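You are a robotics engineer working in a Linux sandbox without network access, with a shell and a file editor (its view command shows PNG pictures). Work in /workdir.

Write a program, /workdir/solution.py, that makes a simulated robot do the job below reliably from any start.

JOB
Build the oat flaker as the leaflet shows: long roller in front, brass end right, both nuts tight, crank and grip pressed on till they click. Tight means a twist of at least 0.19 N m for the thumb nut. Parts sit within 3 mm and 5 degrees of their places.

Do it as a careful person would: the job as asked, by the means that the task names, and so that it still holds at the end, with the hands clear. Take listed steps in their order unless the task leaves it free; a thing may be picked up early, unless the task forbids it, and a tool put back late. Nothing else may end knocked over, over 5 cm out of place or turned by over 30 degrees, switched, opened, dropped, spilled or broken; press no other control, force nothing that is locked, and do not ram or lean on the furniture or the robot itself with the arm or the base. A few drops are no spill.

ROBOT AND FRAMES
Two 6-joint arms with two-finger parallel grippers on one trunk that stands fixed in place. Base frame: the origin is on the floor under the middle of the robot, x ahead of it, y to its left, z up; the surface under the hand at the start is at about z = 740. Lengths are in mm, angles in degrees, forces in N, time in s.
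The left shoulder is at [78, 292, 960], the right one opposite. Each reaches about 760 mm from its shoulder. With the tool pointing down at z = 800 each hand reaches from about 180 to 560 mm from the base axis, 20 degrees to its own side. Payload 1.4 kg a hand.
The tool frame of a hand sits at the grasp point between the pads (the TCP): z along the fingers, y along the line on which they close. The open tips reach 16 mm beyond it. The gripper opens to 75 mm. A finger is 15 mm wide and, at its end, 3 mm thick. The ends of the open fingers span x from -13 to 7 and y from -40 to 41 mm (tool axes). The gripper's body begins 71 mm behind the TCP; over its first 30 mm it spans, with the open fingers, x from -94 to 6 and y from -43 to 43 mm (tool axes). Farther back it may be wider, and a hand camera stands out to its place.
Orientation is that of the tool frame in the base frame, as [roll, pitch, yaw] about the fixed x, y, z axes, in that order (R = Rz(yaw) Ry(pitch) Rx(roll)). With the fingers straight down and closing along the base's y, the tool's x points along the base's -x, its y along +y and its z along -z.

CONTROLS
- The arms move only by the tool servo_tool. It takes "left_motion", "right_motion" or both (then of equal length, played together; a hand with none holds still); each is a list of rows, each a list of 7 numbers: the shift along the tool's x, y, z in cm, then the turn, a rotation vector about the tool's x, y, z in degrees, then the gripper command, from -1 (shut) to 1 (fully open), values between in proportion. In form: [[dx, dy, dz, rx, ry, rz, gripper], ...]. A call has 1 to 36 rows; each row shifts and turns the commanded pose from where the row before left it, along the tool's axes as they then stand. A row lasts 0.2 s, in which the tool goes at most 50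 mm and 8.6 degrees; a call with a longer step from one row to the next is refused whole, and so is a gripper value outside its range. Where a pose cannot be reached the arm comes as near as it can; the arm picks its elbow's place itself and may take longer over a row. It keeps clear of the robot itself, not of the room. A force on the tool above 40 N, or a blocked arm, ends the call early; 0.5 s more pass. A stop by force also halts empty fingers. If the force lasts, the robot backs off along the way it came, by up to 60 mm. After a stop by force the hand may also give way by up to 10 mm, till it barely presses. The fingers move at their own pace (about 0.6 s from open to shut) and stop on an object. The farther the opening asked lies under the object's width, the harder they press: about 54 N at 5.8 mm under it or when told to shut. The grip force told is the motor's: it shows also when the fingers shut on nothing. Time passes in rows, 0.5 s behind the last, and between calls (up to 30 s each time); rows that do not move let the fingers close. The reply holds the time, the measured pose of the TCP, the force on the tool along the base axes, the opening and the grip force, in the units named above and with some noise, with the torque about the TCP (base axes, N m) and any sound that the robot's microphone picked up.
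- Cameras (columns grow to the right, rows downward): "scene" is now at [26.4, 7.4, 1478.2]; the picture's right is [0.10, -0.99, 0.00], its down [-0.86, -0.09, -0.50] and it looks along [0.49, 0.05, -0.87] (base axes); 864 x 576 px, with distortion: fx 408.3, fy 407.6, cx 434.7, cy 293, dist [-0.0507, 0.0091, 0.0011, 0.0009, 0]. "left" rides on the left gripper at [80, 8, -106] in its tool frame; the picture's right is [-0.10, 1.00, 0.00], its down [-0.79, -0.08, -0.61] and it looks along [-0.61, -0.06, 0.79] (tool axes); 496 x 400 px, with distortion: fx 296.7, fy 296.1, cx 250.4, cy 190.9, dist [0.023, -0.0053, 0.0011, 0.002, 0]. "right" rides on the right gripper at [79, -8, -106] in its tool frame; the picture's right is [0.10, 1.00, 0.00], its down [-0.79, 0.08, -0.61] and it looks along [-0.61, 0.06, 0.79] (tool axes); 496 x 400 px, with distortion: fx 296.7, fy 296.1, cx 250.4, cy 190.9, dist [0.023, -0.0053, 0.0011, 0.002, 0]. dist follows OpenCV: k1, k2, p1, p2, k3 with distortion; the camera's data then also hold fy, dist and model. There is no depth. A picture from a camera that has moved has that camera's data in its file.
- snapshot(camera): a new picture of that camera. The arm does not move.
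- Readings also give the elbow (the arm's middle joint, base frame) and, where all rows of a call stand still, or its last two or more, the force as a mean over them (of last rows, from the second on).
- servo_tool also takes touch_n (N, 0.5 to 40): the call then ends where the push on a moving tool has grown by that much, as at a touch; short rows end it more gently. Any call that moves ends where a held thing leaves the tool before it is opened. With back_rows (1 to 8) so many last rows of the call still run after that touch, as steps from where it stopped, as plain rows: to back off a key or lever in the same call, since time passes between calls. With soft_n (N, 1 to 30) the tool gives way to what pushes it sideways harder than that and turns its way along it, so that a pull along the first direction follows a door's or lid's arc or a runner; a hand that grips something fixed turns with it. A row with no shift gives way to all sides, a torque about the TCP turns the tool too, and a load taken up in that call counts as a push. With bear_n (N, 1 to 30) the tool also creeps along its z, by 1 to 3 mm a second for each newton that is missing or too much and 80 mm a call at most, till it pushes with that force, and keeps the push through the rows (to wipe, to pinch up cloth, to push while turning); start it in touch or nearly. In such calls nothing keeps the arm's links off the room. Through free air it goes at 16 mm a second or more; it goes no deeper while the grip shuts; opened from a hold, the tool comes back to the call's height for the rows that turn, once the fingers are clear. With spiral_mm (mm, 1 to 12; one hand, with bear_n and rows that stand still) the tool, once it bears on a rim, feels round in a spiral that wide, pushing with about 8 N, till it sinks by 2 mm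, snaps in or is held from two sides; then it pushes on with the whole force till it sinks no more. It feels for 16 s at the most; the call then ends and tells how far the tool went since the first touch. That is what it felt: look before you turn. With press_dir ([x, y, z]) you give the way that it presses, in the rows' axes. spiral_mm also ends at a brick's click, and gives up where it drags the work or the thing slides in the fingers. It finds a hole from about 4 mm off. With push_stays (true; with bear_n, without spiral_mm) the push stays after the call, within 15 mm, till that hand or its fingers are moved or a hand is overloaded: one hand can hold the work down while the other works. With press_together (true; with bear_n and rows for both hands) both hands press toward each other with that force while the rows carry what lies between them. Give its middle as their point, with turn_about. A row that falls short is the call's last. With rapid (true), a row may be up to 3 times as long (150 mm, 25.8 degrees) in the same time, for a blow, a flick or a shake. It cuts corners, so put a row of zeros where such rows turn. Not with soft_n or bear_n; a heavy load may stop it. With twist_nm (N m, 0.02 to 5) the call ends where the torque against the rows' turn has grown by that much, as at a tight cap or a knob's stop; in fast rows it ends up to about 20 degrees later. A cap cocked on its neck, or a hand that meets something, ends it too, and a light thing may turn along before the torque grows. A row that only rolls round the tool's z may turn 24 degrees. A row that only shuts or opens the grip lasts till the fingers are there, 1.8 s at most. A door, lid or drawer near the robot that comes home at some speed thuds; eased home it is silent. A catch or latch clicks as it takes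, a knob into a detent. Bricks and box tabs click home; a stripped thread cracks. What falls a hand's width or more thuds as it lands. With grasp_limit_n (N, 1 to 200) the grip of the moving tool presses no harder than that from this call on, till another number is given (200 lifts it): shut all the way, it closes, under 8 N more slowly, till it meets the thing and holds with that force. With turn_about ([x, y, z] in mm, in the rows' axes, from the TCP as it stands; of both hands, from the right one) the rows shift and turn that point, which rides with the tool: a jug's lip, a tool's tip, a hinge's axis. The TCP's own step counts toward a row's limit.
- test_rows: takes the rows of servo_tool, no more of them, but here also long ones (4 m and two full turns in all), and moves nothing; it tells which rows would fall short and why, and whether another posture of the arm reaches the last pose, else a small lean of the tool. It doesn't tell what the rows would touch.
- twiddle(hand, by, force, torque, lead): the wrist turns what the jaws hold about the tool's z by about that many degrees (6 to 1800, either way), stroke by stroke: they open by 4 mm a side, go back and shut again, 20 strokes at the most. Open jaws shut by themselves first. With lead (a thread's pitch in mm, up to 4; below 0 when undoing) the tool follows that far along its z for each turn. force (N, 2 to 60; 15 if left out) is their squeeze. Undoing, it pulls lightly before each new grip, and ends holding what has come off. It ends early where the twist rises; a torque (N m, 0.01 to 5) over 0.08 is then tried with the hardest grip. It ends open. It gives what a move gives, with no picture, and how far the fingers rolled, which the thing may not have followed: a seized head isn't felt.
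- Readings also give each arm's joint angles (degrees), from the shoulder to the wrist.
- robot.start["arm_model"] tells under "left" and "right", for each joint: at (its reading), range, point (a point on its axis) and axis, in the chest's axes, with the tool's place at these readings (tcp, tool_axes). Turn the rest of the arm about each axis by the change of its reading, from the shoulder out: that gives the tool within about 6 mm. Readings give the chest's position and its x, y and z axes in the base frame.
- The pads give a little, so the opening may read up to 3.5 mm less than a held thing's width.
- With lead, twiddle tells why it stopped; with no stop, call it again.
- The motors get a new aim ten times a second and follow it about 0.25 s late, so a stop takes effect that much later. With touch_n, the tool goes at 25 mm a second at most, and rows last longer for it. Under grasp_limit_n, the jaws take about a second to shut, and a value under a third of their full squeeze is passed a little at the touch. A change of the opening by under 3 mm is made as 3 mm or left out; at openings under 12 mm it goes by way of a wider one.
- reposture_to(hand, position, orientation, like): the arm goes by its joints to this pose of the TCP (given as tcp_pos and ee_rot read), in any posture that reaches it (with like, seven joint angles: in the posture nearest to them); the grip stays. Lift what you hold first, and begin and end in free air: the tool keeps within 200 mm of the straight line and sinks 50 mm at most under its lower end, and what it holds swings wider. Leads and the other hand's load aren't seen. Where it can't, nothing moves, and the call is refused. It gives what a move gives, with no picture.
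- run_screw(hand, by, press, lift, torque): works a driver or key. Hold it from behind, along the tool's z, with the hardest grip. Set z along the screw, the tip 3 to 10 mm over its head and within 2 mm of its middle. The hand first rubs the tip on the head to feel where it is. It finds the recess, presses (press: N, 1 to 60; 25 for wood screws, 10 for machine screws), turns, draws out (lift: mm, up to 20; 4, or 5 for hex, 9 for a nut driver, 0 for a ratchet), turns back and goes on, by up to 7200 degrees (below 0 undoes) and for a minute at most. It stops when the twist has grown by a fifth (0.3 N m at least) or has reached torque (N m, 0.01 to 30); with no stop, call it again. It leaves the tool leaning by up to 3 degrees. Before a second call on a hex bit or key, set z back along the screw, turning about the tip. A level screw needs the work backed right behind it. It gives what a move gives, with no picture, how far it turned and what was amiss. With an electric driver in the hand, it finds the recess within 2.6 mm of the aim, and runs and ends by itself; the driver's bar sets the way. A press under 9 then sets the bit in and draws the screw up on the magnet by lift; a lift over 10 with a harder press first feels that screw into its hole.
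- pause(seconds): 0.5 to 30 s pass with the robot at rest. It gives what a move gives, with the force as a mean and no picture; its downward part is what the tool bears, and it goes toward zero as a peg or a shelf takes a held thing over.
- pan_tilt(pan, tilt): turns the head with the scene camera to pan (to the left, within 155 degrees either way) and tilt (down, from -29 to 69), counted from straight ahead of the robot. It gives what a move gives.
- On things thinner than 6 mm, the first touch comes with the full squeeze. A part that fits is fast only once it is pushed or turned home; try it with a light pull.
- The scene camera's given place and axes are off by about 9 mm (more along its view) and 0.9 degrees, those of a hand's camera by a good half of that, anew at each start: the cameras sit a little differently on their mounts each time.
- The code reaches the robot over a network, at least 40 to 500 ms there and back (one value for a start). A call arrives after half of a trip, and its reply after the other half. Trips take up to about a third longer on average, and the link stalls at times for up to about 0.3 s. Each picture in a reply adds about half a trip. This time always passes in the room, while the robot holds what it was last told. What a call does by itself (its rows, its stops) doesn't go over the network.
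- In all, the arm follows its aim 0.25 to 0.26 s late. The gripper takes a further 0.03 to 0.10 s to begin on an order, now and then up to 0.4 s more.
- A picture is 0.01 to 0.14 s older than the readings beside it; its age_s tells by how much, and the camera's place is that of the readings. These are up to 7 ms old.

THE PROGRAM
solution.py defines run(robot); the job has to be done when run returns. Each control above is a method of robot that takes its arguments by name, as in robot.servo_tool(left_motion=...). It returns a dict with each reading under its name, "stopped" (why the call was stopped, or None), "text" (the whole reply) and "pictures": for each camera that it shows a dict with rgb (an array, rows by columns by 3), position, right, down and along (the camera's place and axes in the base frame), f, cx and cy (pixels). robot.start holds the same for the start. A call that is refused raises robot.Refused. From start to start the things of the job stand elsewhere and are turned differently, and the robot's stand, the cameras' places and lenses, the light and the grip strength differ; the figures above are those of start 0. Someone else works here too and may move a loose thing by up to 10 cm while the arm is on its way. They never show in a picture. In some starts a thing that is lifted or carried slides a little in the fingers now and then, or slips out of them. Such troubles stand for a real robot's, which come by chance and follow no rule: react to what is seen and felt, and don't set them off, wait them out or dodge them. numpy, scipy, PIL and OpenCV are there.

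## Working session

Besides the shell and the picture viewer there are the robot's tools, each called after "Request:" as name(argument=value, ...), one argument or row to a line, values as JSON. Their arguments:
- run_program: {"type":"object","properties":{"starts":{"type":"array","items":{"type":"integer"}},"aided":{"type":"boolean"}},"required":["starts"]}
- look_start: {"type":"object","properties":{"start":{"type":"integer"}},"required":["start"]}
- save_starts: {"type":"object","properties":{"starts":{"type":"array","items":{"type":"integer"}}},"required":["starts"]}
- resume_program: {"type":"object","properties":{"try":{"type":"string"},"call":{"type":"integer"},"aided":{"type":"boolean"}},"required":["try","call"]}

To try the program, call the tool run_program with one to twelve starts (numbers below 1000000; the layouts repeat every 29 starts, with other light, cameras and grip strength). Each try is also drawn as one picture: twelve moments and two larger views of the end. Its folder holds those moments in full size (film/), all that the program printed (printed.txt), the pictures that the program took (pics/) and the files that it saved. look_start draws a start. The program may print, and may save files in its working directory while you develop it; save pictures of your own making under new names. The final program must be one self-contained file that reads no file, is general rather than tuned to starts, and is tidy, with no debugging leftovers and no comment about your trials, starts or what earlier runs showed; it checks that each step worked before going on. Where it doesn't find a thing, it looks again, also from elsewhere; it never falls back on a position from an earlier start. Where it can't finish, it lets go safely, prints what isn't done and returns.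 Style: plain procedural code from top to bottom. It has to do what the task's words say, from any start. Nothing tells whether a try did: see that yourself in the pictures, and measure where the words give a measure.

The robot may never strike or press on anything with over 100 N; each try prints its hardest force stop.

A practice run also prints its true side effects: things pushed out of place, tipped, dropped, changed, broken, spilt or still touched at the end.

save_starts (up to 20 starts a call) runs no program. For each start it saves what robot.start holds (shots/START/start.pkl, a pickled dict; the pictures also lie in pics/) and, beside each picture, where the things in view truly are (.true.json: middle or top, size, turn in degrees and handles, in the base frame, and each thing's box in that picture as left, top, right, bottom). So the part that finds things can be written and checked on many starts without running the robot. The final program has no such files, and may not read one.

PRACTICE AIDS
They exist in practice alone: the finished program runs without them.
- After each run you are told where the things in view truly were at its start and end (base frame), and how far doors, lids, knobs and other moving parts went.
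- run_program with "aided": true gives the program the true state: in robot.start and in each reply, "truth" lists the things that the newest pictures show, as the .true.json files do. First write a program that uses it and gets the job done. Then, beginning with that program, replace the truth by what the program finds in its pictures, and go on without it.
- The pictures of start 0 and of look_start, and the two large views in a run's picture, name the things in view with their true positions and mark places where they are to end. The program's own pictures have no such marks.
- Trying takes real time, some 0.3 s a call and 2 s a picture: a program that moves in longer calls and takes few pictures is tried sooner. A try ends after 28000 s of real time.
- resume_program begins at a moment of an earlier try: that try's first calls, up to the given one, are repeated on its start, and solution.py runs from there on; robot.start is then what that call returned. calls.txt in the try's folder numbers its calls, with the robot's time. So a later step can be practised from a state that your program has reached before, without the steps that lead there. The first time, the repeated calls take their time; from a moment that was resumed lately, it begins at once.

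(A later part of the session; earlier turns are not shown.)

```bash
cd /workdir && cat src/g_move.py src/h_plan.py
```

```text
# ------------------------------------------------------------------ moving

class Mishap(Exception):
    """A step did not go as meant and has to be tried again."""


PLATFORM = hull_of([box((-100, 160), 420, (700, 862)), *[rod(2, (60, 300 * s), 55, (862, 1010), n=12) for s in BOTH]], 15.0)
PARKED = {hand: shift(220, 520 * SIDE[hand], 1010) @ turn(2, 40 * SIDE[hand]) @ DOWN for hand in HANDS}
OTHER = dict(left="right", right="left")
LOW_POINTS = {hand: np.vstack([PALM["points"][:8] + (0, 0, 4), apply(MOUNT[hand], LENS["points"]) + (5, 0, 0)]) for hand in HANDS}
dice = np.random.default_rng(0)


def reading_in(reply, hand):
    roll, pitch, yaw = reply[hand + "_ee_rot"]
    return shift(*reply[hand + "_tcp_pos"]) @ turn(2, yaw) @ turn(1, pitch) @ turn(0, roll)


def note_sound(reply):
    belief["clicked"] |= any(word in str(reply.get("heard")) for word in ("snap", "click"))


def note_reply(reply):
    for hand, arm in arms.items():
        note_reading(hand, reading_in(reply, hand))
        arm.update(width=reply[hand + "_grip_width"], force=np.array(reply[hand + "_ft_force"]), torque=np.array(reply[hand + "_torque"]))
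    note_sound(reply)


def slack(hand, T):
    """How many degrees the tightest joint has to spare with the tool truly at T; below zero T is out of reach."""
    error, foot = arms[hand]["error"], shoulder(hand)
    q = joints_for(hand, foot @ inv(twist(error[15:21])) @ inv(foot) @ T) - np.degrees(error[:6])
    return np.minimum(q - JOINT_LOW, JOINT_HIGH - q).min(-1)


def bounded(items):
    """Shapes with their poses, berths and bounding boxes."""
    points = [apply(T, shape["points"]) for shape, T, _ in items]
    return dict(items=items, low=np.array([P.min(0) for P in points]), high=np.array([P.max(0) for P in points]))


def load_of(hand, T):
    name = arms[hand]["holds"]
    return [(PARTS[things[name]["kind"]], T @ things[name]["local"], 0.0)] if name else []


def surroundings(hand, skip=(), idle=None, span=0.0):
    """All that a hand must keep clear of. `idle` is where the other hand will be, and `span` the width of what it will hold there."""
    other = OTHER[hand]
    T, span = (where(other), arms[other]["span"]) if idle is None else (idle, span)
    items = [(PARTS[thing["kind"]], where(name), 12.0 if thing["kind"] == "leaflet" else 0.0) for name, thing in things.items()
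             if thing["kind"] and thing["found"] and name not in skip and thing["parent"] != hand]
    arm = [(shape, U, 2 + 1.5 * berth if span else 12 + berth) for shape, U, berth in robot_shapes(other, T, span or 75)]
    return bounded(items + [(PLATFORM, EYE, 0.0)] + arm)


def room(shapes, world, most, floor=TABLE):
    """The least distance from the shapes to the world and the table, as far as it is under `most`."""
    for shape, T, berth in shapes:
        P = apply(T, shape["points"])
        low, high = P.min(0), P.max(0)
        most = min(most, low[2] - floor - berth)
        for k in np.flatnonzero(((world["low"] < high + most + berth + 22) & (world["high"] > low - most - berth - 22)).all(1)):
            other, U, more = world["items"][k]
            if (world["low"][k] < high + most + berth + more).all() and (world["high"][k] > low - most - berth - more).all():
                most = min(most, clearance(other, U, shape, T, most + berth + more + 0.01) - berth - more)
        if most < -1:
            break
    return most


def play(robot, paths, **options):
    """Sends each hand through its list of aims, one a row, with the opening that is set for it."""
    count = max(len(path) for path in paths.values())
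    for first in range(0, count, 36):
        rows = {}
        for hand, path in paths.items():
            arm, rows[hand + "_motion"] = arms[hand], []
            for k in range(first, min(first + 36, count)):
                aim = path[min(k, len(path) - 1)]
                step = untwist(inv(arm["aim"]) @ aim)
                rows[hand + "_motion"].append([*map(float, step[:3] / 10), *map(float, np.degrees(step[3:])), float(arm["opening"] / 37.5 - 1)])
                arm["aim"] = arm["aim"] @ twist(step)
        reply = robot.servo_tool(**rows, **options)
        note_reply(reply)
        lost = [hand for hand, arm in arms.items() if arm["holds"] and (
            arm["width"] < 0.3 * arm["span"] - 0.5 or "(%s hand): the held thing left" % hand in (reply["stopped"] or ""))]
        if lost or reply["stopped"] or "out of reach" in reply["text"]:
            for hand in paths:
                arms[hand]["aim"] = arms[hand]["reading"]
            for hand in lost:
                lose(arms[hand]["holds"])
                arms[hand].update(holds=None, span=0.0)
            raise Mishap(reply["stopped"] or ("a part slipped out" if lost else "a pose was out of reach"))
    return reply


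def lose(name):
    """Notes that a part is no longer where it was believed to be, and may lie on any side."""
    lay(name, where(name))
    things[name].update(found=False, fell=True)


def line(A, B, step, degrees=7.0):
    """Poses along the straight way from A to B, with shorter steps toward the end."""
    distance, angle = gap(A, B)
    n = int(max(distance / step, angle / degrees) * 1.3) + 1
    return [blend(A, B, 1 - (1 - (k + 1) / n) ** 1.3) for k in range(n)]


def joint_aim(hand, goal):
    """The joint angles to aim at, so that the tool truly comes to the goal."""
    return joints_for(hand, reading_for(hand, goal)) + arms[hand]["trail"]


def note_trail(hand, share=1.0):
    """Notes by how much the joints of a hand in free air trail their aims."""
    arm = arms[hand]
    arm["trail"] = arm["trail"] + share * (joints_for(hand, arm["aim"]) - joints_for(hand, arm["reading"]) - arm["trail"])


def play_joints(robot, rows, **options):
    """Sends each hand through its rows of joint angles."""
    paths = {hand: [arms[hand]["aim"]] for hand in rows}
    for row in zip(*rows.values()):
        goals = {hand: chain(hand, q)[-1] for hand, q in zip(rows, row)}
        count = 1 + int(max(max(np.divide(gap(paths[hand][-1], T), (45, 8.3))) for hand, T in goals.items()))
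        for hand, T in goals.items():
            paths[hand] += [blend(paths[hand][-1], T, (k + 1) / count) for k in range(count)]
    return play(robot, {hand: path[1:] for hand, path in paths.items()}, **options)


def glide(robot, hand, goal, step=12.0, shake=False):
    """Moves the tool straight to a goal. A fading shake at the end frees the joints of their friction."""
    rows = [joint_aim(hand, T) for T in line(where(hand), goal, step)]
    if shake:
        rows = rows[:-1] + [rows[-1] + size * FRICTION for size in np.repeat([1.6, -1.35, 1.1, -0.8, 0.5], 2)] + rows[-1:]
    play_joints(robot, {hand: rows})


def settle(robot, hand, goal, mm=1.2, degrees=0.8, tries=2):
    """Brings the tool closely to a goal in free air."""
    for _ in range(tries):
        free = arms[hand]["force"]
        glide(robot, hand, goal, 9, True)
        distance, angle = gap(where(hand), goal)
        if distance > 10 and np.linalg.norm(arms[hand]["force"] - free) > 10:
            relax(robot, hand)
            raise Mishap("the %s hand met something" % hand)
        note_trail(hand, 1.0 if distance > 2 else 0.6)
        if distance < mm and angle < degrees:
            return


def lead_for(hand, T, point, force, torque=0.0):
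    """By how much the aims of the soft joints have to lead for the tool at T to bear on a point with a force (N) and torque (N mm)."""
    frames = chain(hand, joints_for(hand, T))
    return np.array([F[:3, axis] @ (np.cross(point - F[:3, 3], force) + torque) for F, axis in zip(frames, JOINT_AXES)]) / STIFFNESS


def bearing_on(hand, T, point, force, torque=0.0):
    """The joint angles to aim at, so that the tool stays at T while it bears on a point."""
    return joint_aim(hand, T) + lead_for(hand, T, point, force, torque)


def relax(robot, *hands):
    """Lets hands stop pushing."""
    play_joints(robot, {hand: np.linspace(joints_for(hand, arms[hand]["aim"]), joint_aim(hand, where(hand)), 4)[1:] for hand in hands})


def set_opening(robot, hand, opening, squeeze=200):
    arms[hand]["opening"] = min(opening, 75.0)
    play(robot, {hand: [arms[hand]["aim"]] * 3}, grasp_limit_n=squeeze)


def route(hand, goal, width, berth):
    """Joint angles to pass through on a way to the goal that keeps a berth from all things, or None."""
    world, start = surroundings(hand), where(hand)

    def shapes(T):
        return load_of(hand, T) + robot_shapes(hand, T, width)

    ends = [(T, room(shapes(T), world, berth + 2)) for T in (start, goal)]

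    def free(a, b):
        n = int(np.abs(b - a) @ (0.4, 0.4, 0.3, 0.2, 0.2, 0.15) / 1.2) + 1
        for k in sorted(range(1, n + 1), key=lambda k: -(k & -k)):
            T = chain(hand, a + (b - a) * k / n)[-1]
            need = min(berth, *[least - 1.5 + berth / 120 * np.dot(gap(T, end), (1, 1.5)) for end, least in ends])
            if room(shapes(T), world, need) < need:
                return False
        return True

    def raised(q, by, nod):
        return np.clip(q + (0, -by, 0, by * nod, 0, 0), JOINT_LOW, JOINT_HIGH)

    a, b = joints_for(hand, start), joints_for(hand, goal)
    if free(a, b):
        return [a, b]
    trees = [[[a]], [[b]]]
    lifts = [(by, nod) for by in (10, 20, 32) for nod in (1, 0)]
    for n in range(300):
        own, far = trees[n % 2], trees[1 - n % 2]
        if n < 2 * len(lifts):
            path = own[0]
            q = raised(path[-1], *lifts[n // 2])
        else:
            path = own[dice.integers(len(own))]
            q = raised(path[-1] + dice.normal(size=6) * (12, 8, 14, 16, 16, 25) * dice.uniform(0.2, 1.5), dice.uniform(0, 15), dice.uniform())
        if free(path[-1], q):
            own.append(path + [q])
            for other in sorted(far, key=lambda other: np.abs(other[-1] - q).sum() - 30 * (len(other) > 1))[:2]:
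                if free(q, other[-1]):
                    whole = own[-1] + other[::-1]
                    return whole[::-1] if n % 2 else whole
    return None


def travel(robot, hand, goal, opening=None):
    """Moves a hand round all that is in its way, and sets its opening meanwhile."""
    arm = arms[hand]
    width = arm["span"] if arm["holds"] else max(arm["width"], opening or 0)
    corners = route(hand, goal, width, 18.0) or route(hand, goal, width, 10.0) or route(hand, goal, width, 5.0)
    if not corners:
        raise Mishap("no free way for the %s hand" % hand)
    if opening is not None:
        arm["opening"] = min(opening, 75.0)
    if gap(arm["aim"], arm["reading"])[0] > 5:
        arm["aim"] = arm["reading"]
    corners = [joints_for(hand, arm["aim"])] + [joints_for(hand, reading_for(hand, chain(hand, q)[-1])) for q in corners[1:]]
    path, fastest = [arm["aim"]], 30.0 if arm["holds"] else 45.0
    for a, b in zip(corners, corners[1:]):
        poses = [chain(hand, q)[-1] for q in np.linspace(a, b, 2 + int(np.abs(b - a).max() / 0.6))]
        for T, after in zip(poses[1:], poses[2:]):
            distance, angle = gap(path[-1], after)
            if distance > min(fastest, 10 + 0.6 * min(gap(T, end)[0] for end in (poses[0], poses[-1]))) or angle > 8:
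                path.append(T)
        path.append(poses[-1])
    arm["exit"] = None
    play(robot, {hand: path[1:] + path[-1:]})
    arm["exit"] = goal
    note_trail(hand)


def park(robot, hand, opening=None):
    if gap(where(hand), PARKED[hand])[0] > 30:
        travel(robot, hand, PARKED[hand], opening)


# ------------------------------------------------------------------ choosing how to hold a part

PAD_POINTS = (((-5, 0), 0.0), ((-1.5, 7), 0.2), ((0.5, 13), 0.7), ((4.3, 13.4), 1.1), ((-3.3, 13.4), 1.1))
STANDOFF = 45.0


def grasps_of(shape):
    """All ways to pinch a part: the tool's pose in the part's frame, the width, and how poor a hold it is."""
    if "grasps" not in shape:
        rows = []
        for centre, axis, width, fault in shape["pinches"]:
            across = np.cross(axis, X if abs(axis[0]) < 0.7 else Y)
            across = -Z if abs(axis[2]) < 0.01 else across
            lever = shape["centre"] - centre
            poor = fault + 0.008 * np.linalg.norm(lever) + 0.012 * abs(np.cross(lever, Z) @ axis)
            for side in BOTH:
                for angle in range(0, 360, 15):
                    for (x, z), shallow in PAD_POINTS:
                        rows.append((frame(centre, side * axis, across) @ turn(1, angle) @ shift(-x, 0, -z), width, poor + shallow, fault))
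        shape["grasps"] = dict(zip(("pose", "width", "cost", "fault"), map(np.array, zip(*rows))), fits={})
    return shape["grasps"]


def openings_for(width):
    return [min(75.0, max(width + more, 13.0)) for more in (16, 10, 6)]


def self_fit(shape, g):
    """The openings with which the hand is clear of the part itself in this grasp."""
    grasps = grasps_of(shape)
    if g not in grasps["fits"]:
        world, T = bounded([(shape, EYE, 0.0)]), grasps["pose"][g]
        body = [(PALM, T, 3.0), (LENS, T @ MOUNT["left"], 12.0)]
        good = room(body, world, 1.0, -1e6) >= 1 and room(finger_shapes(T, grasps["width"][g] + 3), world, 0.5, -1e6) >= 0.5
        grasps["fits"][g] = [width for width in openings_for(grasps["width"][g])
                             if good and room(finger_shapes(T, width), world, 1.2, -1e6) >= 1.2]
    return grasps["fits"][g]


def pose_cost(hand, T, width, ways=()):
    """How awkward tool poses are for a hand, with these shifts of them; infinite if out of reach or in the table."""
    spare = slack(hand, T)
    for way in ways:
        spare = np.minimum(spare, slack(hand, shift(*way) @ T) + 1)
    tips = T[..., 2, 3] + 16 * T[..., 2, 2] + np.minimum(-5 * T[..., 2, 0], 6.3 * T[..., 2, 0]) - np.abs(T[..., 2, 1]) * (width / 2 + 6)
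    body = T[..., 2, 3] + (T[..., 2, :3] @ LOW_POINTS[hand].T).min(-1)
    gaze = T[..., 2, :3] @ MOUNT[hand][:3, 2]
    cost = 3.0 / (1 + np.maximum(spare, 0) / 4) + 0.5 * (1 + T[..., 2, 2]) + 0.05 * np.maximum(TABLE + 25 - body, 0) + 2 * np.maximum(gaze + 0.3, 0)
    return np.where((spare > 0.5) & (tips > TABLE + 0.8) & (body > TABLE + 3) & (T[..., 2, 2] < 0.1), cost, np.inf)


def access(hand, T, openings, world):
    """An opening and a straight way out from the tool pose T, past all things, or None."""
    up = Z - T[2, 1] * T[:3, 1]
    for opening in openings:
        if room(robot_shapes(hand, T, opening), world, 0.7) < 0.7:
            continue
        for way in (-T[:3, 2], up - T[:3, 2], up):
            way = way * STANDOFF / (np.linalg.norm(way) + 1e-9)
            if slack(hand, shift(*way) @ T) > 0 and all(
                    room(robot_shapes(hand, shift(*way * share) @ T, opening), world, need) >= need
                    for share, need in ((1.0, 5.0), (0.2, 0.7), (0.45, 0.7), (0.7, 1.5))):
                return opening, way
    return None


def stance(name, pose, out=25 * Z, fine=False, likes=None):
    """The costs of all grasps on a part at a pose that it leaves or reaches along `out`, by hand, like pose and grasp."""
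    shape = PARTS[things[name]["kind"]]
    grasps, likes = grasps_of(shape), shape["alike"] if likes is None else likes
    T = (pose @ likes)[:, None] @ grasps["pose"]
    cost = np.array([pose_cost(hand, T, grasps["width"], (out,)) for hand in HANDS])
    if fine:
        cost[:, :, grasps["fault"] >= ROUGH] = np.inf
    worlds = [surroundings(hand, (name,), PARKED[OTHER[hand]]) for hand in HANDS]
    return dict(shape=shape, pose=pose, likes=likes, out=out, tools=T, cost=cost, worlds=worlds, known={})


def checked_hold(at, h, g):
    """The cheapest way for a hand to take a grasp without touching anything else, or None."""
    if (h, g) not in at["known"]:
        at["known"][h, g] = None
        shape, hand, openings = at["shape"], HANDS[h], self_fit(at["shape"], g)
        for v in np.argsort(at["cost"][h, :, g])[:8] if openings else ():
            if not np.isfinite(at["cost"][h, v, g]):
                break
            T, width, pose = at["tools"][v, g], grasps_of(shape)["width"][g], at["pose"] @ at["likes"][v]
            cramped = 4 - room(finger_shapes(T, width - 1), at["worlds"][h], 4.0, TABLE - 2)
            found = cramped < 2.5 and access(hand, T, openings, bounded(at["worlds"][h]["items"] + [(shape, pose, 0.0)]))
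            shares = np.linspace(0, 1, 2 + int(np.linalg.norm(at["out"]) / 25))[1:]
            if found and all(room(robot_shapes(hand, shift(*at["out"] * share) @ T, width), at["worlds"][h], 0.7) >= 0.7 for share in shares):
                cost = at["cost"][h, v, g] + 0.06 * (width + 16 - found[0]) + 0.5 * cramped
                at["known"][h, g] = dict(hand=hand, g=g, like=at["likes"][v], opening=found[0], way=found[1], cost=cost, pose=pose)
                break
    return at["known"][h, g]


def ranked(cost, most):
    order = np.argsort(cost, axis=None)[:most]
    return [np.unravel_index(k, cost.shape) for k in order[np.isfinite(cost.ravel()[order])]]


def common_grasp(start, end):
    """The best grasp that is good both where a part is and where it goes."""
    own = grasps_of(start["shape"])["cost"]
    cost = start["cost"].min(1) + end["cost"].min(1) + own
    best, least = None, np.inf
    for h, g in ranked(cost, 900):
        if cost[h, g] >= least - 0.1:
            break
        holds = checked_hold(end, h, g) and (checked_hold(start, h, g), checked_hold(end, h, g))
        if holds and holds[0] and holds[0]["cost"] + holds[1]["cost"] + own[g] < least:
            best, least = holds, holds[0]["cost"] + holds[1]["cost"] + own[g]
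    return best


def varied_holds(at, most=60):
    """Good holds on a part, for each direction from which a hand can come a deep one and a shallow one."""
    grasps, found = grasps_of(at["shape"]), {}
    for h, g in ranked(at["cost"].min(1) + grasps["cost"], 1200):
        key = (h, g % len(PAD_POINTS) < 2, *np.round(grasps["pose"][g, :3, 1:3].ravel(), 2))
        if key not in found and len(found) < most and checked_hold(at, h, g):
            found[key] = checked_hold(at, h, g)
    return list(found.values())


def hold_costs(shape, poses, holds):
    """For each pose of a part, the cost of the best of these holds there."""
    grasps, best = grasps_of(shape), np.full(len(poses), np.inf)
    for hold in holds:
        T = poses[:, None] @ (shape["alike"] @ grasps["pose"][hold["g"]])
        cost = pose_cost(hold["hand"], T, grasps["width"][hold["g"]], (25 * Z,)).min(1)
        best = np.minimum(best, cost + hold["cost"] + grasps["cost"][hold["g"]])
    return best


def only(at, holds):
    """A stance limited to the grasps of these holds."""
    cost = np.full_like(at["cost"], np.inf)
    for hold in holds:
        h = HANDS.index(hold["hand"])
        cost[h, :, hold["g"]] = at["cost"][h, :, hold["g"]] + hold["cost"]
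    return cost


def spare_poses(name):
    """Poses in which a part could be put down, clear of all else and of the room that is kept for the work, and how crowded each is."""
    shape = PARTS[things[name]["kind"]]
    spots = np.array([(x, y, TABLE) for x in range(260, 640, 12) for y in range(-560, 620, 12)], float)
    apart = 25 - (spots[:, :2] @ belief["bench"][:, :2].T + belief["bench"][:, 2]).max(1) * 2
    for other, T in known_shapes(name) + belief["reserved"]:
        P = apply(inv(T), spots + (0, 0, 10))
        apart = np.minimum(apart, np.linalg.norm(P - np.clip(P, other["low"], other["high"]), axis=1) - 0.12 * other["high"][2])
    apart -= min(shape["radius"], np.linalg.norm(shape["points"] - shape["centre"], axis=1).max())
    far = np.hypot(spots[:, 0] - 60, np.abs(spots[:, 1]) - 300)
    crowding, kept = 0.03 * np.maximum(40 - apart, 0) + 0.004 * np.maximum(far - 400, 0), []
    for k in np.argsort(crowding):
        if len(kept) < 70 and apart[k] > -0.25 * shape["radius"] and all(np.linalg.norm(spots[k] - spots[j]) > 28 + apart[k] / 2 for j in kept):
            kept.append(k)
    rests = shape["rests"][1:] if things[name]["kind"] in ("long", "short") else shape["rests"]
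    rows = [(shift(*spots[k]) @ turn(2, yaw) @ rest, crowding[k] + 0.7 * (r >= shape["usual"]))
            for r, rest in enumerate(rests) for k in kept for yaw in range(0, 360 // len(shape["twins"]), 30)]
    if not rows:
        raise Mishap("there is no room to put the %s down" % name)
    return tuple(map(np.array, zip(*rows)))


def is_free(name, pose):
    return all(clearance(PARTS[things[name]["kind"]], pose, other, T, 14.0) >= 14 for other, T in known_shapes(name) + belief["reserved"])


def stopover(name, start, finals, moves):
    """A grasp and a spare pose from which the part can be got into one of the final holds in so many moves."""
    shape = start["shape"]
    firsts = varied_holds(start)
    poses, crowding = spare_poses(name)
    putting = hold_costs(shape, poses, firsts) + crowding + 0.002 * np.linalg.norm(poses[:, :3, 3] - start["pose"][:3, 3], axis=1)
    for left in range(moves)[::-1]:
        taking = hold_costs(shape, poses, finals) if finals else np.zeros(len(poses))
        for k, in ranked(putting + taking, 40):
            if is_free(name, poses[k]):
                there = stance(name, poses[k])
                holds = common_grasp(start, dict(there, cost=only(there, firsts)))
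                if holds and (not finals or varied_holds(dict(there, cost=only(there, finals)), 1)):
                    return holds
        sides = {}
        for k, in ranked(taking + crowding, len(poses) * (left > 0)):
            sides.setdefault(tuple(np.round(poses[k, 2, :3], 1)), []).append(k)
        finals = [hold for ks in sides.values() for k in ks[:60:20] for hold in varied_holds(stance(name, poses[k]), 25)]
    return None


def meeting(name, start, finals):
    """A way to pass a part from hand to hand into one of the final holds.

    Returns the giver's holds where the part lies and in the air, and the taker's holds in the air and at the end."""
    shape = start["shape"]
    grasps, world = grasps_of(shape), surroundings("left", (name,), PARKED["right"])
    spots = dice.uniform((290, -220, 830), (460, 260, 1080), (12000, 3))
    apart = np.linalg.norm(spots[:, None] - np.clip(spots[:, None], world["low"], world["high"]), axis=2).min(1)
    poses = np.array([frame(spot, np.cross(way, other), way) @ shift(*-shape["centre"])
                      for spot, (way, other) in zip(spots, dice.normal(size=(len(spots), 2, 3)))])[apart > 45 + shape["radius"]]
    costs, pairs = {}, []
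    for first, final in itertools.product(varied_holds(start), finals):
        if first["hand"] != final["hand"] and grasps["fault"][first["g"]] < LOOSE:
            A = grasps["pose"][first["g"]]
            pairs += [(sum(hold["cost"] + grasps["cost"][hold["g"]] for hold in (first, final)) + facing, first, final, v)
                      for v, facing in enumerate((shape["alike"] @ grasps["pose"][final["g"]])[:, :3, 2] @ A[:3, 2]) if facing < 0.3]
    for _, first, final, v in sorted(pairs, key=lambda pair: pair[0])[:1500]:
        holds, likes = (first, final), (EYE, shape["alike"][v])
        tools = [like @ grasps["pose"][hold["g"]] for hold, like in zip(holds, likes)]
        widths = [grasps["width"][hold["g"]] for hold in holds]
        if room(finger_shapes(tools[0], widths[0]), bounded(finger_shapes(tools[1], widths[1])), 5, -1e6) < 5:
            continue
        keys = [(hold["hand"], hold["g"], k * v) for k, hold in enumerate(holds)]
        for key, T, width in zip(keys, tools, widths):
            if key not in costs:
                costs[key] = pose_cost(key[0], poses @ T, width)
        for k, in ranked(costs[keys[0]] + costs[keys[1]] + 0.004 * poses[:, 2, 3], 3):
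            aloft = []
            for hold, like, T, other, width in zip(holds, likes, tools, tools[::-1], widths[::-1]):
                there = bounded(surroundings(hold["hand"], (name,), poses[k] @ other, width)["items"] + [(shape, poses[k], 0.0)])
                found = access(hold["hand"], poses[k] @ T, self_fit(shape, hold["g"])[:2], there)
                if not found:
                    break
                aloft.append(dict(hold, opening=found[0], way=found[1], pose=poses[k] @ like))
            if len(aloft) == 2:
                return first, *aloft, final
    return None
```

```bash
cd /workdir && cat src/j_handle.py
```

```text
# ------------------------------------------------------------------ handling parts

IN_HAND = spread((0.4, 0.1, 0.4), (0.15, 0.7, 0.15))
LANE = hull_of([box((-40, 220), 80, (0, 60))], 8.0)


def track_held(view, name):
    return track(view, name, name, IN_HAND, inv(things[name]["local"]))


def is_in_place(robot, hand, name):
    """Looks at a part with a hand's camera. If it is not where it was believed to be, looks for it round there."""
    view, root, point = look(robot, hand), root_of(name), middle_of(name)
    confirm(view, [other for other in near(point, 110) if root_of(other) != root])
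    if track_loose(view, root) or shown(view, name) < 70 or things[name]["vouched"] or things[name]["parent"] in HANDS:
        return True
    if len(members_of(root)) > 1:
        track_loose(look_at(robot, hand, point, 300), root, 8)
    elif not search(view, name, point, 130) and not search(look_at(robot, hand, point, 300), name, point, 150):
        belief["phantoms"].append((things[name]["kind"], where(name)))
        lose(name)
    things[name]["vouched"] = things[name]["found"] and np.linalg.norm(middle_of(name) - point) < 3
    return False


def check_place(robot, hand, name):
    if not is_in_place(robot, hand, name):
        raise Mishap("the %s was not where it had been seen" % name)


def examine(robot, name):
    """Looks at a loose part from close by, along its axis, to tell how it lies and which way round."""
    thing, point = things[name], middle_of(name)
    shape, hand = PARTS[thing["kind"]], nearest_hand(point)
    spin = shape["spin"] or 0
    axis, length = where(name)[:3, spin], shape["high"][spin]
    aside = (heading(axis) - heading(point - shoulder(hand)[:3, 3]) + 90) % 180 - 90
    park(robot, OTHER[hand])
    view = look_at(robot, hand, point, 150 + 1.5 * shape["radius"], np.clip(aside, -60, 60) * (abs(axis[2]) < 0.5))
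    confirm(view, [other for other in near(point, 110) if other != name])
    thing["fell"], level = True, apply(where(name), shape["points"])[:, 2].min() - TABLE
    if not search(view, name, point, 35, level=level * (level > 14)):
        check_place(robot, hand, name)
    T, reverse = inv(camera_of(view)) @ where(name), where(name) @ shift(*2 * shape["mid"]) @ turn(1, 180)
    if thing["kind"] == "bearing":
        find_among(view, name, None, [where(name), reverse], spread(1, 1))
    if thing["kind"] in ("grip", "nut"):
        end = length * (inv(T)[spin, 3] > length / 2)
        bore, rim = (np.median(look_up(view["tone"][None], 0, pixels(view, apply(T, ring(spin, (0, 0), radius, end))))[:, 0])
                     for radius in (1.5, 7.5))
        log("BORE end", end, "contrast", rim - bore, "eye", inv(T)[:3, 3])
        if (rim - bore > 0.35) == (end > 0):
            regauge(name, reverse)
    thing["examined"] = True


def outside(hold, T):
    """The pose on a hold's way out from the tool pose T at which the open hand is well clear."""
    hand, world = hold["hand"], surroundings(hold["hand"])
    poses = [shift(*hold["way"] * share) @ T for share in (1.0, 1.5, 2.0, 2.5)]
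    rooms = [room(robot_shapes(hand, U, hold["opening"]), world, 15) if slack(hand, U) > 0 else -1 for U in poses]
    return poses[np.argmax(np.array(rooms) - 1.5 * np.arange(4) - 99 * (np.minimum.accumulate(rooms) < 2))]


def reach_for(robot, name, hold, grasp):
    """Brings the open fingers round a part; `grasp` is the tool's pose in the part's frame."""
    hand = hold["hand"]
    if not arms[OTHER[hand]]["holds"]:
        park(robot, OTHER[hand])
    travel(robot, hand, outside(hold, where(name) @ grasp), hold["opening"])
    arms[hand]["hold"] = hold
    for share in (0.55, 0.0):
        check_place(robot, hand, name)
        T = where(name) @ grasp
        if slack(hand, T) < -2 or room(robot_shapes(hand, T, hold["opening"]), surroundings(hand), 0, TABLE - 1) < -0.5:
            raise Mishap("the %s has to be taken another way" % name)
        settle(robot, hand, shift(*hold["way"] * share) @ T, 3.0 if share else 1.3, 2.0 if share else 1.0)


def draw_back(robot, hold):
    """Opens a hand where it is and draws it back."""
    hand = hold["hand"]
    arms[hand].update(holds=None, span=0.0, exit=outside(hold, where(hand)))
    set_opening(robot, hand, hold["opening"])
    glide(robot, hand, arms[hand]["exit"], 10)
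    note_trail(hand)


def take(robot, name, hold, out, giver=None):
    """Grasps a part and draws it out of its place, or has the other hand give up its hold on it."""
    hand, shape = hold["hand"], PARTS[things[name]["kind"]]
    arm, (grasp, width, fault) = arms[hand], (grasps_of(shape)[key][hold["g"]] for key in ("pose", "width", "fault"))
    regauge(name, nearest_alike(shape, where(name), hold["pose"]))
    reach_for(robot, name, hold, grasp)
    set_opening(robot, hand, 0)
    things[name]["vouched"] = False
    if arm["width"] < 0.3 or fault < LOOSE and not width - 4.5 < arm["width"] < width + 2.5:
        loosen(name, 8 * ON_TABLE, upright(where(name), shape["centre"]))
        raise Mishap("the fingers missed the %s" % name)
    attach(name, hand)
    if fault < LOOSE:
        loosen(name, spread((0.5, 3, 0.5), (3, 1.0, 3)), inv(things[name]["local"]))
        expect(name, inv(grasp), spread((30, 0.25, 30), (0.6, 45, 0.6)), inv(things[name]["local"]))
    else:
        loosen(name, spread(2, 10), inv(things[name]["local"]))
    arm.update(holds=name, span=width if fault < LOOSE else arm["width"], exit=shift(*out) @ where(hand))
    if giver:
        draw_back(robot, giver)
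        park(robot, giver["hand"])
    for _ in range(2):
        if gap(where(hand), arm["exit"])[0] > 6:
            glide(robot, hand, arm["exit"], 8)
            note_trail(hand)
    track_held(look(robot, hand), name)


def set_down(robot, name, hold):
    """Puts the part that a hand holds on the table."""
    hand, shape = hold["hand"], PARTS[things[name]["kind"]]

    def tool(height):
        return shift(z=height) @ hold["pose"] @ inv(things[name]["local"])

    travel(robot, hand, tool(25))
    view = look(robot, hand)
    track_held(view, name)
    confirm(view, near(hold["pose"][:3, 3], 130))
    settle(robot, hand, tool(7), 3.0, 2.0)
    glide(robot, hand, tool(-5), 3)
    offset = apply(where(name), shape["centre"]) - apply(hold["pose"], shape["centre"])
    lay(name, shift(*offset[:2]) @ hold["pose"], 2.0, 3.0)
    things[name].update(fell=True, examined=things[name]["examined"] or not things[name]["fell"] and things[name]["kind"] != "grip")
    draw_back(robot, hold)
    is_in_place(robot, hand, name)


def way_out(name):
    """How a part is first lifted or drawn out."""
    thing = things[name]
    if thing["parent"]:
        return thing["out"]
    return Z * (45 if thing["kind"] in ("long", "short") else 25)


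def hand_over(robot, name, finals):
    """Gets a part into one of the final holds by way of the other hand. Returns that hold, or None if there is no such way."""
    start = stance(name, where(name), way_out(name))
    holds = meeting(name, start, finals)
    if not holds:
        return None
    first, giver, taker, final = holds
    take(robot, name, first, start["out"])
    for move in (travel, settle):
        move(robot, giver["hand"], giver["pose"] @ inv(things[name]["local"]))
        if not track_held(look(robot, giver["hand"]), name):
            loosen(name, 4 * IN_HAND, inv(things[name]["local"]))
    take(robot, name, taker, 0 * Z, giver)
    return final


def move_aside(robot, names, finals=(), moves=1):
    """Puts the first of these parts that can be moved down elsewhere; with final holds given, so that it comes nearer to being
    held in one of them. Returns whether there was one."""
    for name in names:
        start = stance(name, where(name), way_out(name))
        holds = stopover(name, start, finals, moves)
        if holds:
            take(robot, name, holds[0], start["out"])
            set_down(robot, name, holds[1])
            return True
    return False


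def in_the_way(shape, poses, berth):
    return [name for name in loose_things() if name not in ("base", "leaflet")
            and min(clearance(shape, T, PARTS[things[name]["kind"]], where(name), berth) for T in poses) < berth]


def clear(robot, shape, T, but):
    """Keeps a room free from now on, and moves all loose parts but one out of it. Returns how many were moved."""
    belief["reserved"].append((shape, T))
    return sum(move_aside(robot, [name]) for name in in_the_way(shape, [T], 1) if name not in (but, *FIXTURES))


def uncover(robot, name):
    """Clears a lane from a part toward the nearer shoulder. Returns whether anything was moved."""
    point = middle_of(name)
    moved = clear(robot, LANE, shift(*point[:2], TABLE) @ turn(2, heading(shoulder(nearest_hand(point))[:3, 3] - point)), name)
    belief["reserved"].pop()
    return moved > 0


def put_away(robot, hand):
    """Puts down what a hand holds, wherever that can be done with the grasp that it has."""
    name, g = arms[hand]["holds"], arms[hand]["hold"]["g"]
    shape = PARTS[things[name]["kind"]]
    poses, crowding = spare_poses(name)
    for k, in ranked(hold_costs(shape, poses, [arms[hand]["hold"]]) + crowding, 60):
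        hold = is_free(name, poses[k]) and checked_hold(stance(name, poses[k]), HANDS.index(hand), g)
        if hold:
            return set_down(robot, name, hold)
    raise Mishap("there is no room to put the %s down" % name)


def recover(robot):
    """Takes both hands out of the work and empties them."""
    for hand in HANDS[::-1]:
        arm = arms[hand]
        if not arm["holds"] and arm["opening"] < 5:
            set_opening(robot, hand, arm["hold"]["opening"])
        goal, arm["exit"] = arm["exit"], None
        if goal is not None and gap(where(hand), goal)[0] > 8:
            glide(robot, hand, goal, 6)
    for hand, arm in arms.items():
        if arm["holds"]:
            park(robot, OTHER[hand])
            put_away(robot, hand)


def spare(kind):
    """The parts of a kind that are still to be placed; one that is partly in its place comes before all others."""
    names = [name for name, thing in things.items() if thing["kind"] == kind and thing["found"] and not thing["placed"]]
    if not names:
        raise Mishap("no %s is to be seen" % kind)
    return [name for name in names if things[name]["parent"]] or names


def fetch(robot, kind, pose, out, **wishes):
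    """Takes a part of a kind so that it can be brought to a pose. Returns its name and the hold at that pose."""
    for _ in range(6):
        names = sorted(spare(kind), key=lambda name: np.linalg.norm(middle_of(name) - pose[:3, 3]))
        unsure = [name for name in names if not things[name]["examined"] and not things[name]["parent"]]
        for name in names:
            if name in unsure and (things[name]["fell"] or kind == "grip"):
                examine(robot, name)
            start, end = stance(name, where(name), way_out(name)), stance(name, pose, out, fine=True, **wishes)
            holds = common_grasp(start, end)
            if holds:
                take(robot, name, holds[0], start["out"])
                return name, holds[1]
        finals, unsure = varied_holds(end), [name for name in unsure if not things[name]["examined"]]
        if move_aside(robot, names, finals):
            continue
        if unsure:
            examine(robot, unsure[0])
            continue
        hold = hand_over(robot, names[0], finals)
        if hold:
            return names[0], hold
        if not (move_aside(robot, names, finals, 3) or uncover(robot, names[0]) or move_aside(robot, names)):
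            break
    raise Mishap("no %s can be held as needed" % kind)


# ------------------------------------------------------------------ fitting parts together

PLAY = dict(long=spread((0.5, 0.05, 0.05), 0.05), crank=spread((0.5, 0.05, 0.05), (2, 0.1, 0.1)))


def fetch_for(robot, kind, host, seat, gates, out=Z, home=1.2, **wishes):
    """Takes a part for a seat on a host. Returns how it has to be fitted there.

    `out` leads away from the seat. The gates are the heights over it of the rims that the part has to be lined up with.
    Under the height `home` the part is in."""
    name, hold = fetch(robot, kind, where(host) @ seat, where(host)[:3, :3] @ out * (gates[0] + 22), **wishes)
    return dict(name=name, hand=hold["hand"], hold=hold, host=host, local=seat @ hold["like"], out=out, gates=gates, home=home)


def tool_over(fit, height):
    return where(fit["host"]) @ shift(*fit["out"] * height) @ fit["local"] @ inv(things[fit["name"]]["local"])


def offset_of(fit):
    return apply(inv(where(fit["host"])), where(fit["name"])[:3, 3]) - fit["local"][:3, 3]


def height_of(fit):
    return offset_of(fit) @ fit["out"]


def is_astray(fit):
    """Whether a part has gone beside its way."""
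    return np.linalg.norm(np.cross(offset_of(fit), fit["out"])) > 5


def inward(fit):
    return -where(fit["host"])[:3, :3] @ fit["out"]


def inspect(robot, fit):
    """Looks at a held part and at the work, with the head camera too if the hand's does not show both."""
    held = work = False
    for camera in (fit["hand"], "scene"):
        if not (held and work):
            view = look(robot, camera)
            held |= track_held(view, fit["name"])
            work |= track_loose(view, "base")
            if fit["host"] in PLAY:
                track(view, fit["host"], fit["host"], PLAY[fit["host"]], EYE)
    return held and work


def lead(robot, fit, heights, push=0.0, aside=0.0, rock=0.0, swivel=0.0):
    """Aims the part at these heights over its seat, one a row, with a push behind it.

    So that it finds its fit, it is meanwhile stirred with a fading force, and rocked and swivelled by some degrees."""
    hand, way = fit["hand"], inward(fit)
    axes = frame(where(fit["name"])[:3, 3], np.cross(way, X if abs(way[0]) < 0.7 else Y), way)
    phases, rows = dice.uniform(0, 2 * np.pi, 7), []
    for k, height in enumerate(heights):
        wave = np.sin(2 * np.pi * k / np.array([6.1, 4.6, 8.3, 6.9, 9.7, 5.3, 4.0]) + phases) * (k < len(heights) - 1)
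        start = min(1, (k + 1) / 3)
        stir = start * (1 - 0.5 * k / len(heights)) * wave[:5] * (aside, aside, rock, rock, swivel)
        T = axes @ twist(spread(0, stir[2:])) @ inv(axes) @ tool_over(fit, height)
        force = axes[:3, :3] @ (*stir[:2], start * push)
        rows.append(bearing_on(hand, T, axes[:3, 3], force) + 1.3 * FRICTION * np.r_[wave[[5, 6, 6]], 0, 0, 0])
    play_joints(robot, {hand: rows})


def line_up(robot, fit, height):
    """Holds the part still, by sight, straight before its seat."""
    hand = fit["hand"]
    for _ in range(4):
        settle(robot, hand, tool_over(fit, height), tries=1)
        inspect(robot, fit)
        off = untwist(inv(where(fit["name"])) @ where(fit["host"]) @ shift(*fit["out"] * height_of(fit)) @ fit["local"])
        if np.linalg.norm(off[:3]) < 1.1 and np.degrees(np.linalg.norm(off[3:])) < 0.8:
            return


def slide_on(robot, fit):
    """Leads a part on toward its seat, stirring it where it catches. Returns whether it came so far that it can be let go."""
    stalls = 0
    while stalls < 3 and height_of(fit) > fit["home"] and not is_astray(fit):
        before = height_of(fit)
        if not stalls:
            goal = max(-2, before - 24, *[gate - 5 for gate in fit["gates"] if gate < before + 2])
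            pace = np.clip((before - goal) / 9, 1, 3)
            lead(robot, fit, np.r_[np.arange(before - pace, goal, -pace), goal, goal, goal])
            stalls = int(before - height_of(fit) < max(1.5, min(before - goal - 3, 12)))
            continue
        if min(abs(before - gate) for gate in fit["gates"]) < 2.5:
            lead(robot, fit, [before - 1] * 20, 3.5, 1.2 + 0.6 * stalls, 0, 2)
        else:
            lead(robot, fit, [before - 1] * 16, 2 + 1.5 * stalls, 1.8, 1.2 * stalls, 1)
        stalls = 0 if before - height_of(fit) > 2.2 else stalls + 1
    relax(robot, fit["hand"])
    if stalls:
        inspect(robot, fit)
    return height_of(fit) < max(fit["home"] + 1.3, fit["gates"][-1] - 6) and not is_astray(fit)


def slide_in(robot, fit):
    """Leads a part past its gates to its seat. If it sticks or goes astray, draws it back and tries anew."""
    hand, gate = fit["hand"], fit["gates"][0]
    for _ in range(8):
        if height_of(fit) > gate - 2.5:
            line_up(robot, fit, gate + 4)
        if slide_on(robot, fit):
            return
        if is_astray(fit):
            glide(robot, hand, shift(*inward(fit) * (height_of(fit) - gate - 9)) @ where(hand), 6)
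        else:
            lead(robot, fit, height_of(fit) + np.array([2, 4, 6, 8, 8]))
    raise Mishap("the %s would not go in" % fit["name"])


def insert(robot, fit):
    """Carries a held part to its seat and sets it in. One that slips out close by is taken to have dropped in."""
    name, hand, gate = fit["name"], fit["hand"], fit["gates"][0]
    travel(robot, hand, tool_over(fit, gate + 22))
    if not inspect(robot, fit):
        loosen(name, 8 * IN_HAND, inv(things[name]["local"]))
        if not track_held(look(robot, hand), name):
            raise Mishap("the %s has shifted in the fingers" % name)
    try:
        settle(robot, hand, tool_over(fit, gate + 8), tries=1)
        slide_in(robot, fit)
    except Mishap:
        if things[name]["found"]:
            raise
        things[name]["found"] = True


def let_go(robot, fit):
    """Leaves a part on its host."""
    things[fit["name"]]["out"] = inward(fit) * (height_of(fit) - fit["gates"][0] - 22)
    attach(fit["name"], fit["host"])
    draw_back(robot, fit["hold"])


def find_among(view, name, host, poses, sd):
    """Believes a part to have that one of several poses on a host which fits the picture best; the first is favoured.
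    Returns whether it is seen there."""
    cov, covers, fits = belief["cov"], covers_for(view, name), []
    for k, local in enumerate(poses):
        belief["cov"] = cov.copy()
        put(name, host, local, sd)
        fit = judged(view, name, covers)
        fits.append((fit["trust"] + 0.02 * (k == 0), fit, local, belief["cov"]))
    _, fit, things[name]["local"], belief["cov"] = max(fits, key=lambda found: found[0])
    if fit["trust"] > 0.45:
        take_fit(fit, fit["slope"])
    return fit["trust"] > 0.45


def views_of(robot, hand, name):
    """Pictures of a part on the work: from where a hand is and then, as long as more are asked for, from round about."""
    point = middle_of(name)
    for eye, aside in ((hand, None), (hand, 0), (OTHER[hand], 0), (hand, 45 * SIDE[hand])):
        if aside is not None:
            park(robot, OTHER[eye])
        view = look(robot, eye) if aside is None else look_at(robot, eye, point, 250, aside)
        things[name]["found"] = False
        track_loose(view, "base")
        things[name]["found"] = True
        yield view


def check_seated(robot, hand, name, seat, out):
    """Makes sure by sight that a part that was let go sits in its seat."""
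    host, left, doubts = things[name]["parent"], things[name]["local"], 0
    seat = nearest_alike(PARTS[things[name]["kind"]], seat, left)
    for view in views_of(robot, hand, name):
        if find_among(view, name, host, [shift(*out * height) @ seat for height in (0, 3, 6, 12)] + [left], spread(0.6, 0.7)):
            distance, angle = gap(things[name]["local"], seat)
            if distance < 2.4 and angle < 4:
                expect(name, seat, spread(0.5, 0.5))
                things[name]["placed"] = True
                return
            doubts += 1
            if doubts > 1:
                raise Mishap("the %s does not sit in its place" % name)
    if not doubts:
        lose(name)
    raise Mishap("the %s is not to be seen in its place" % name)
```

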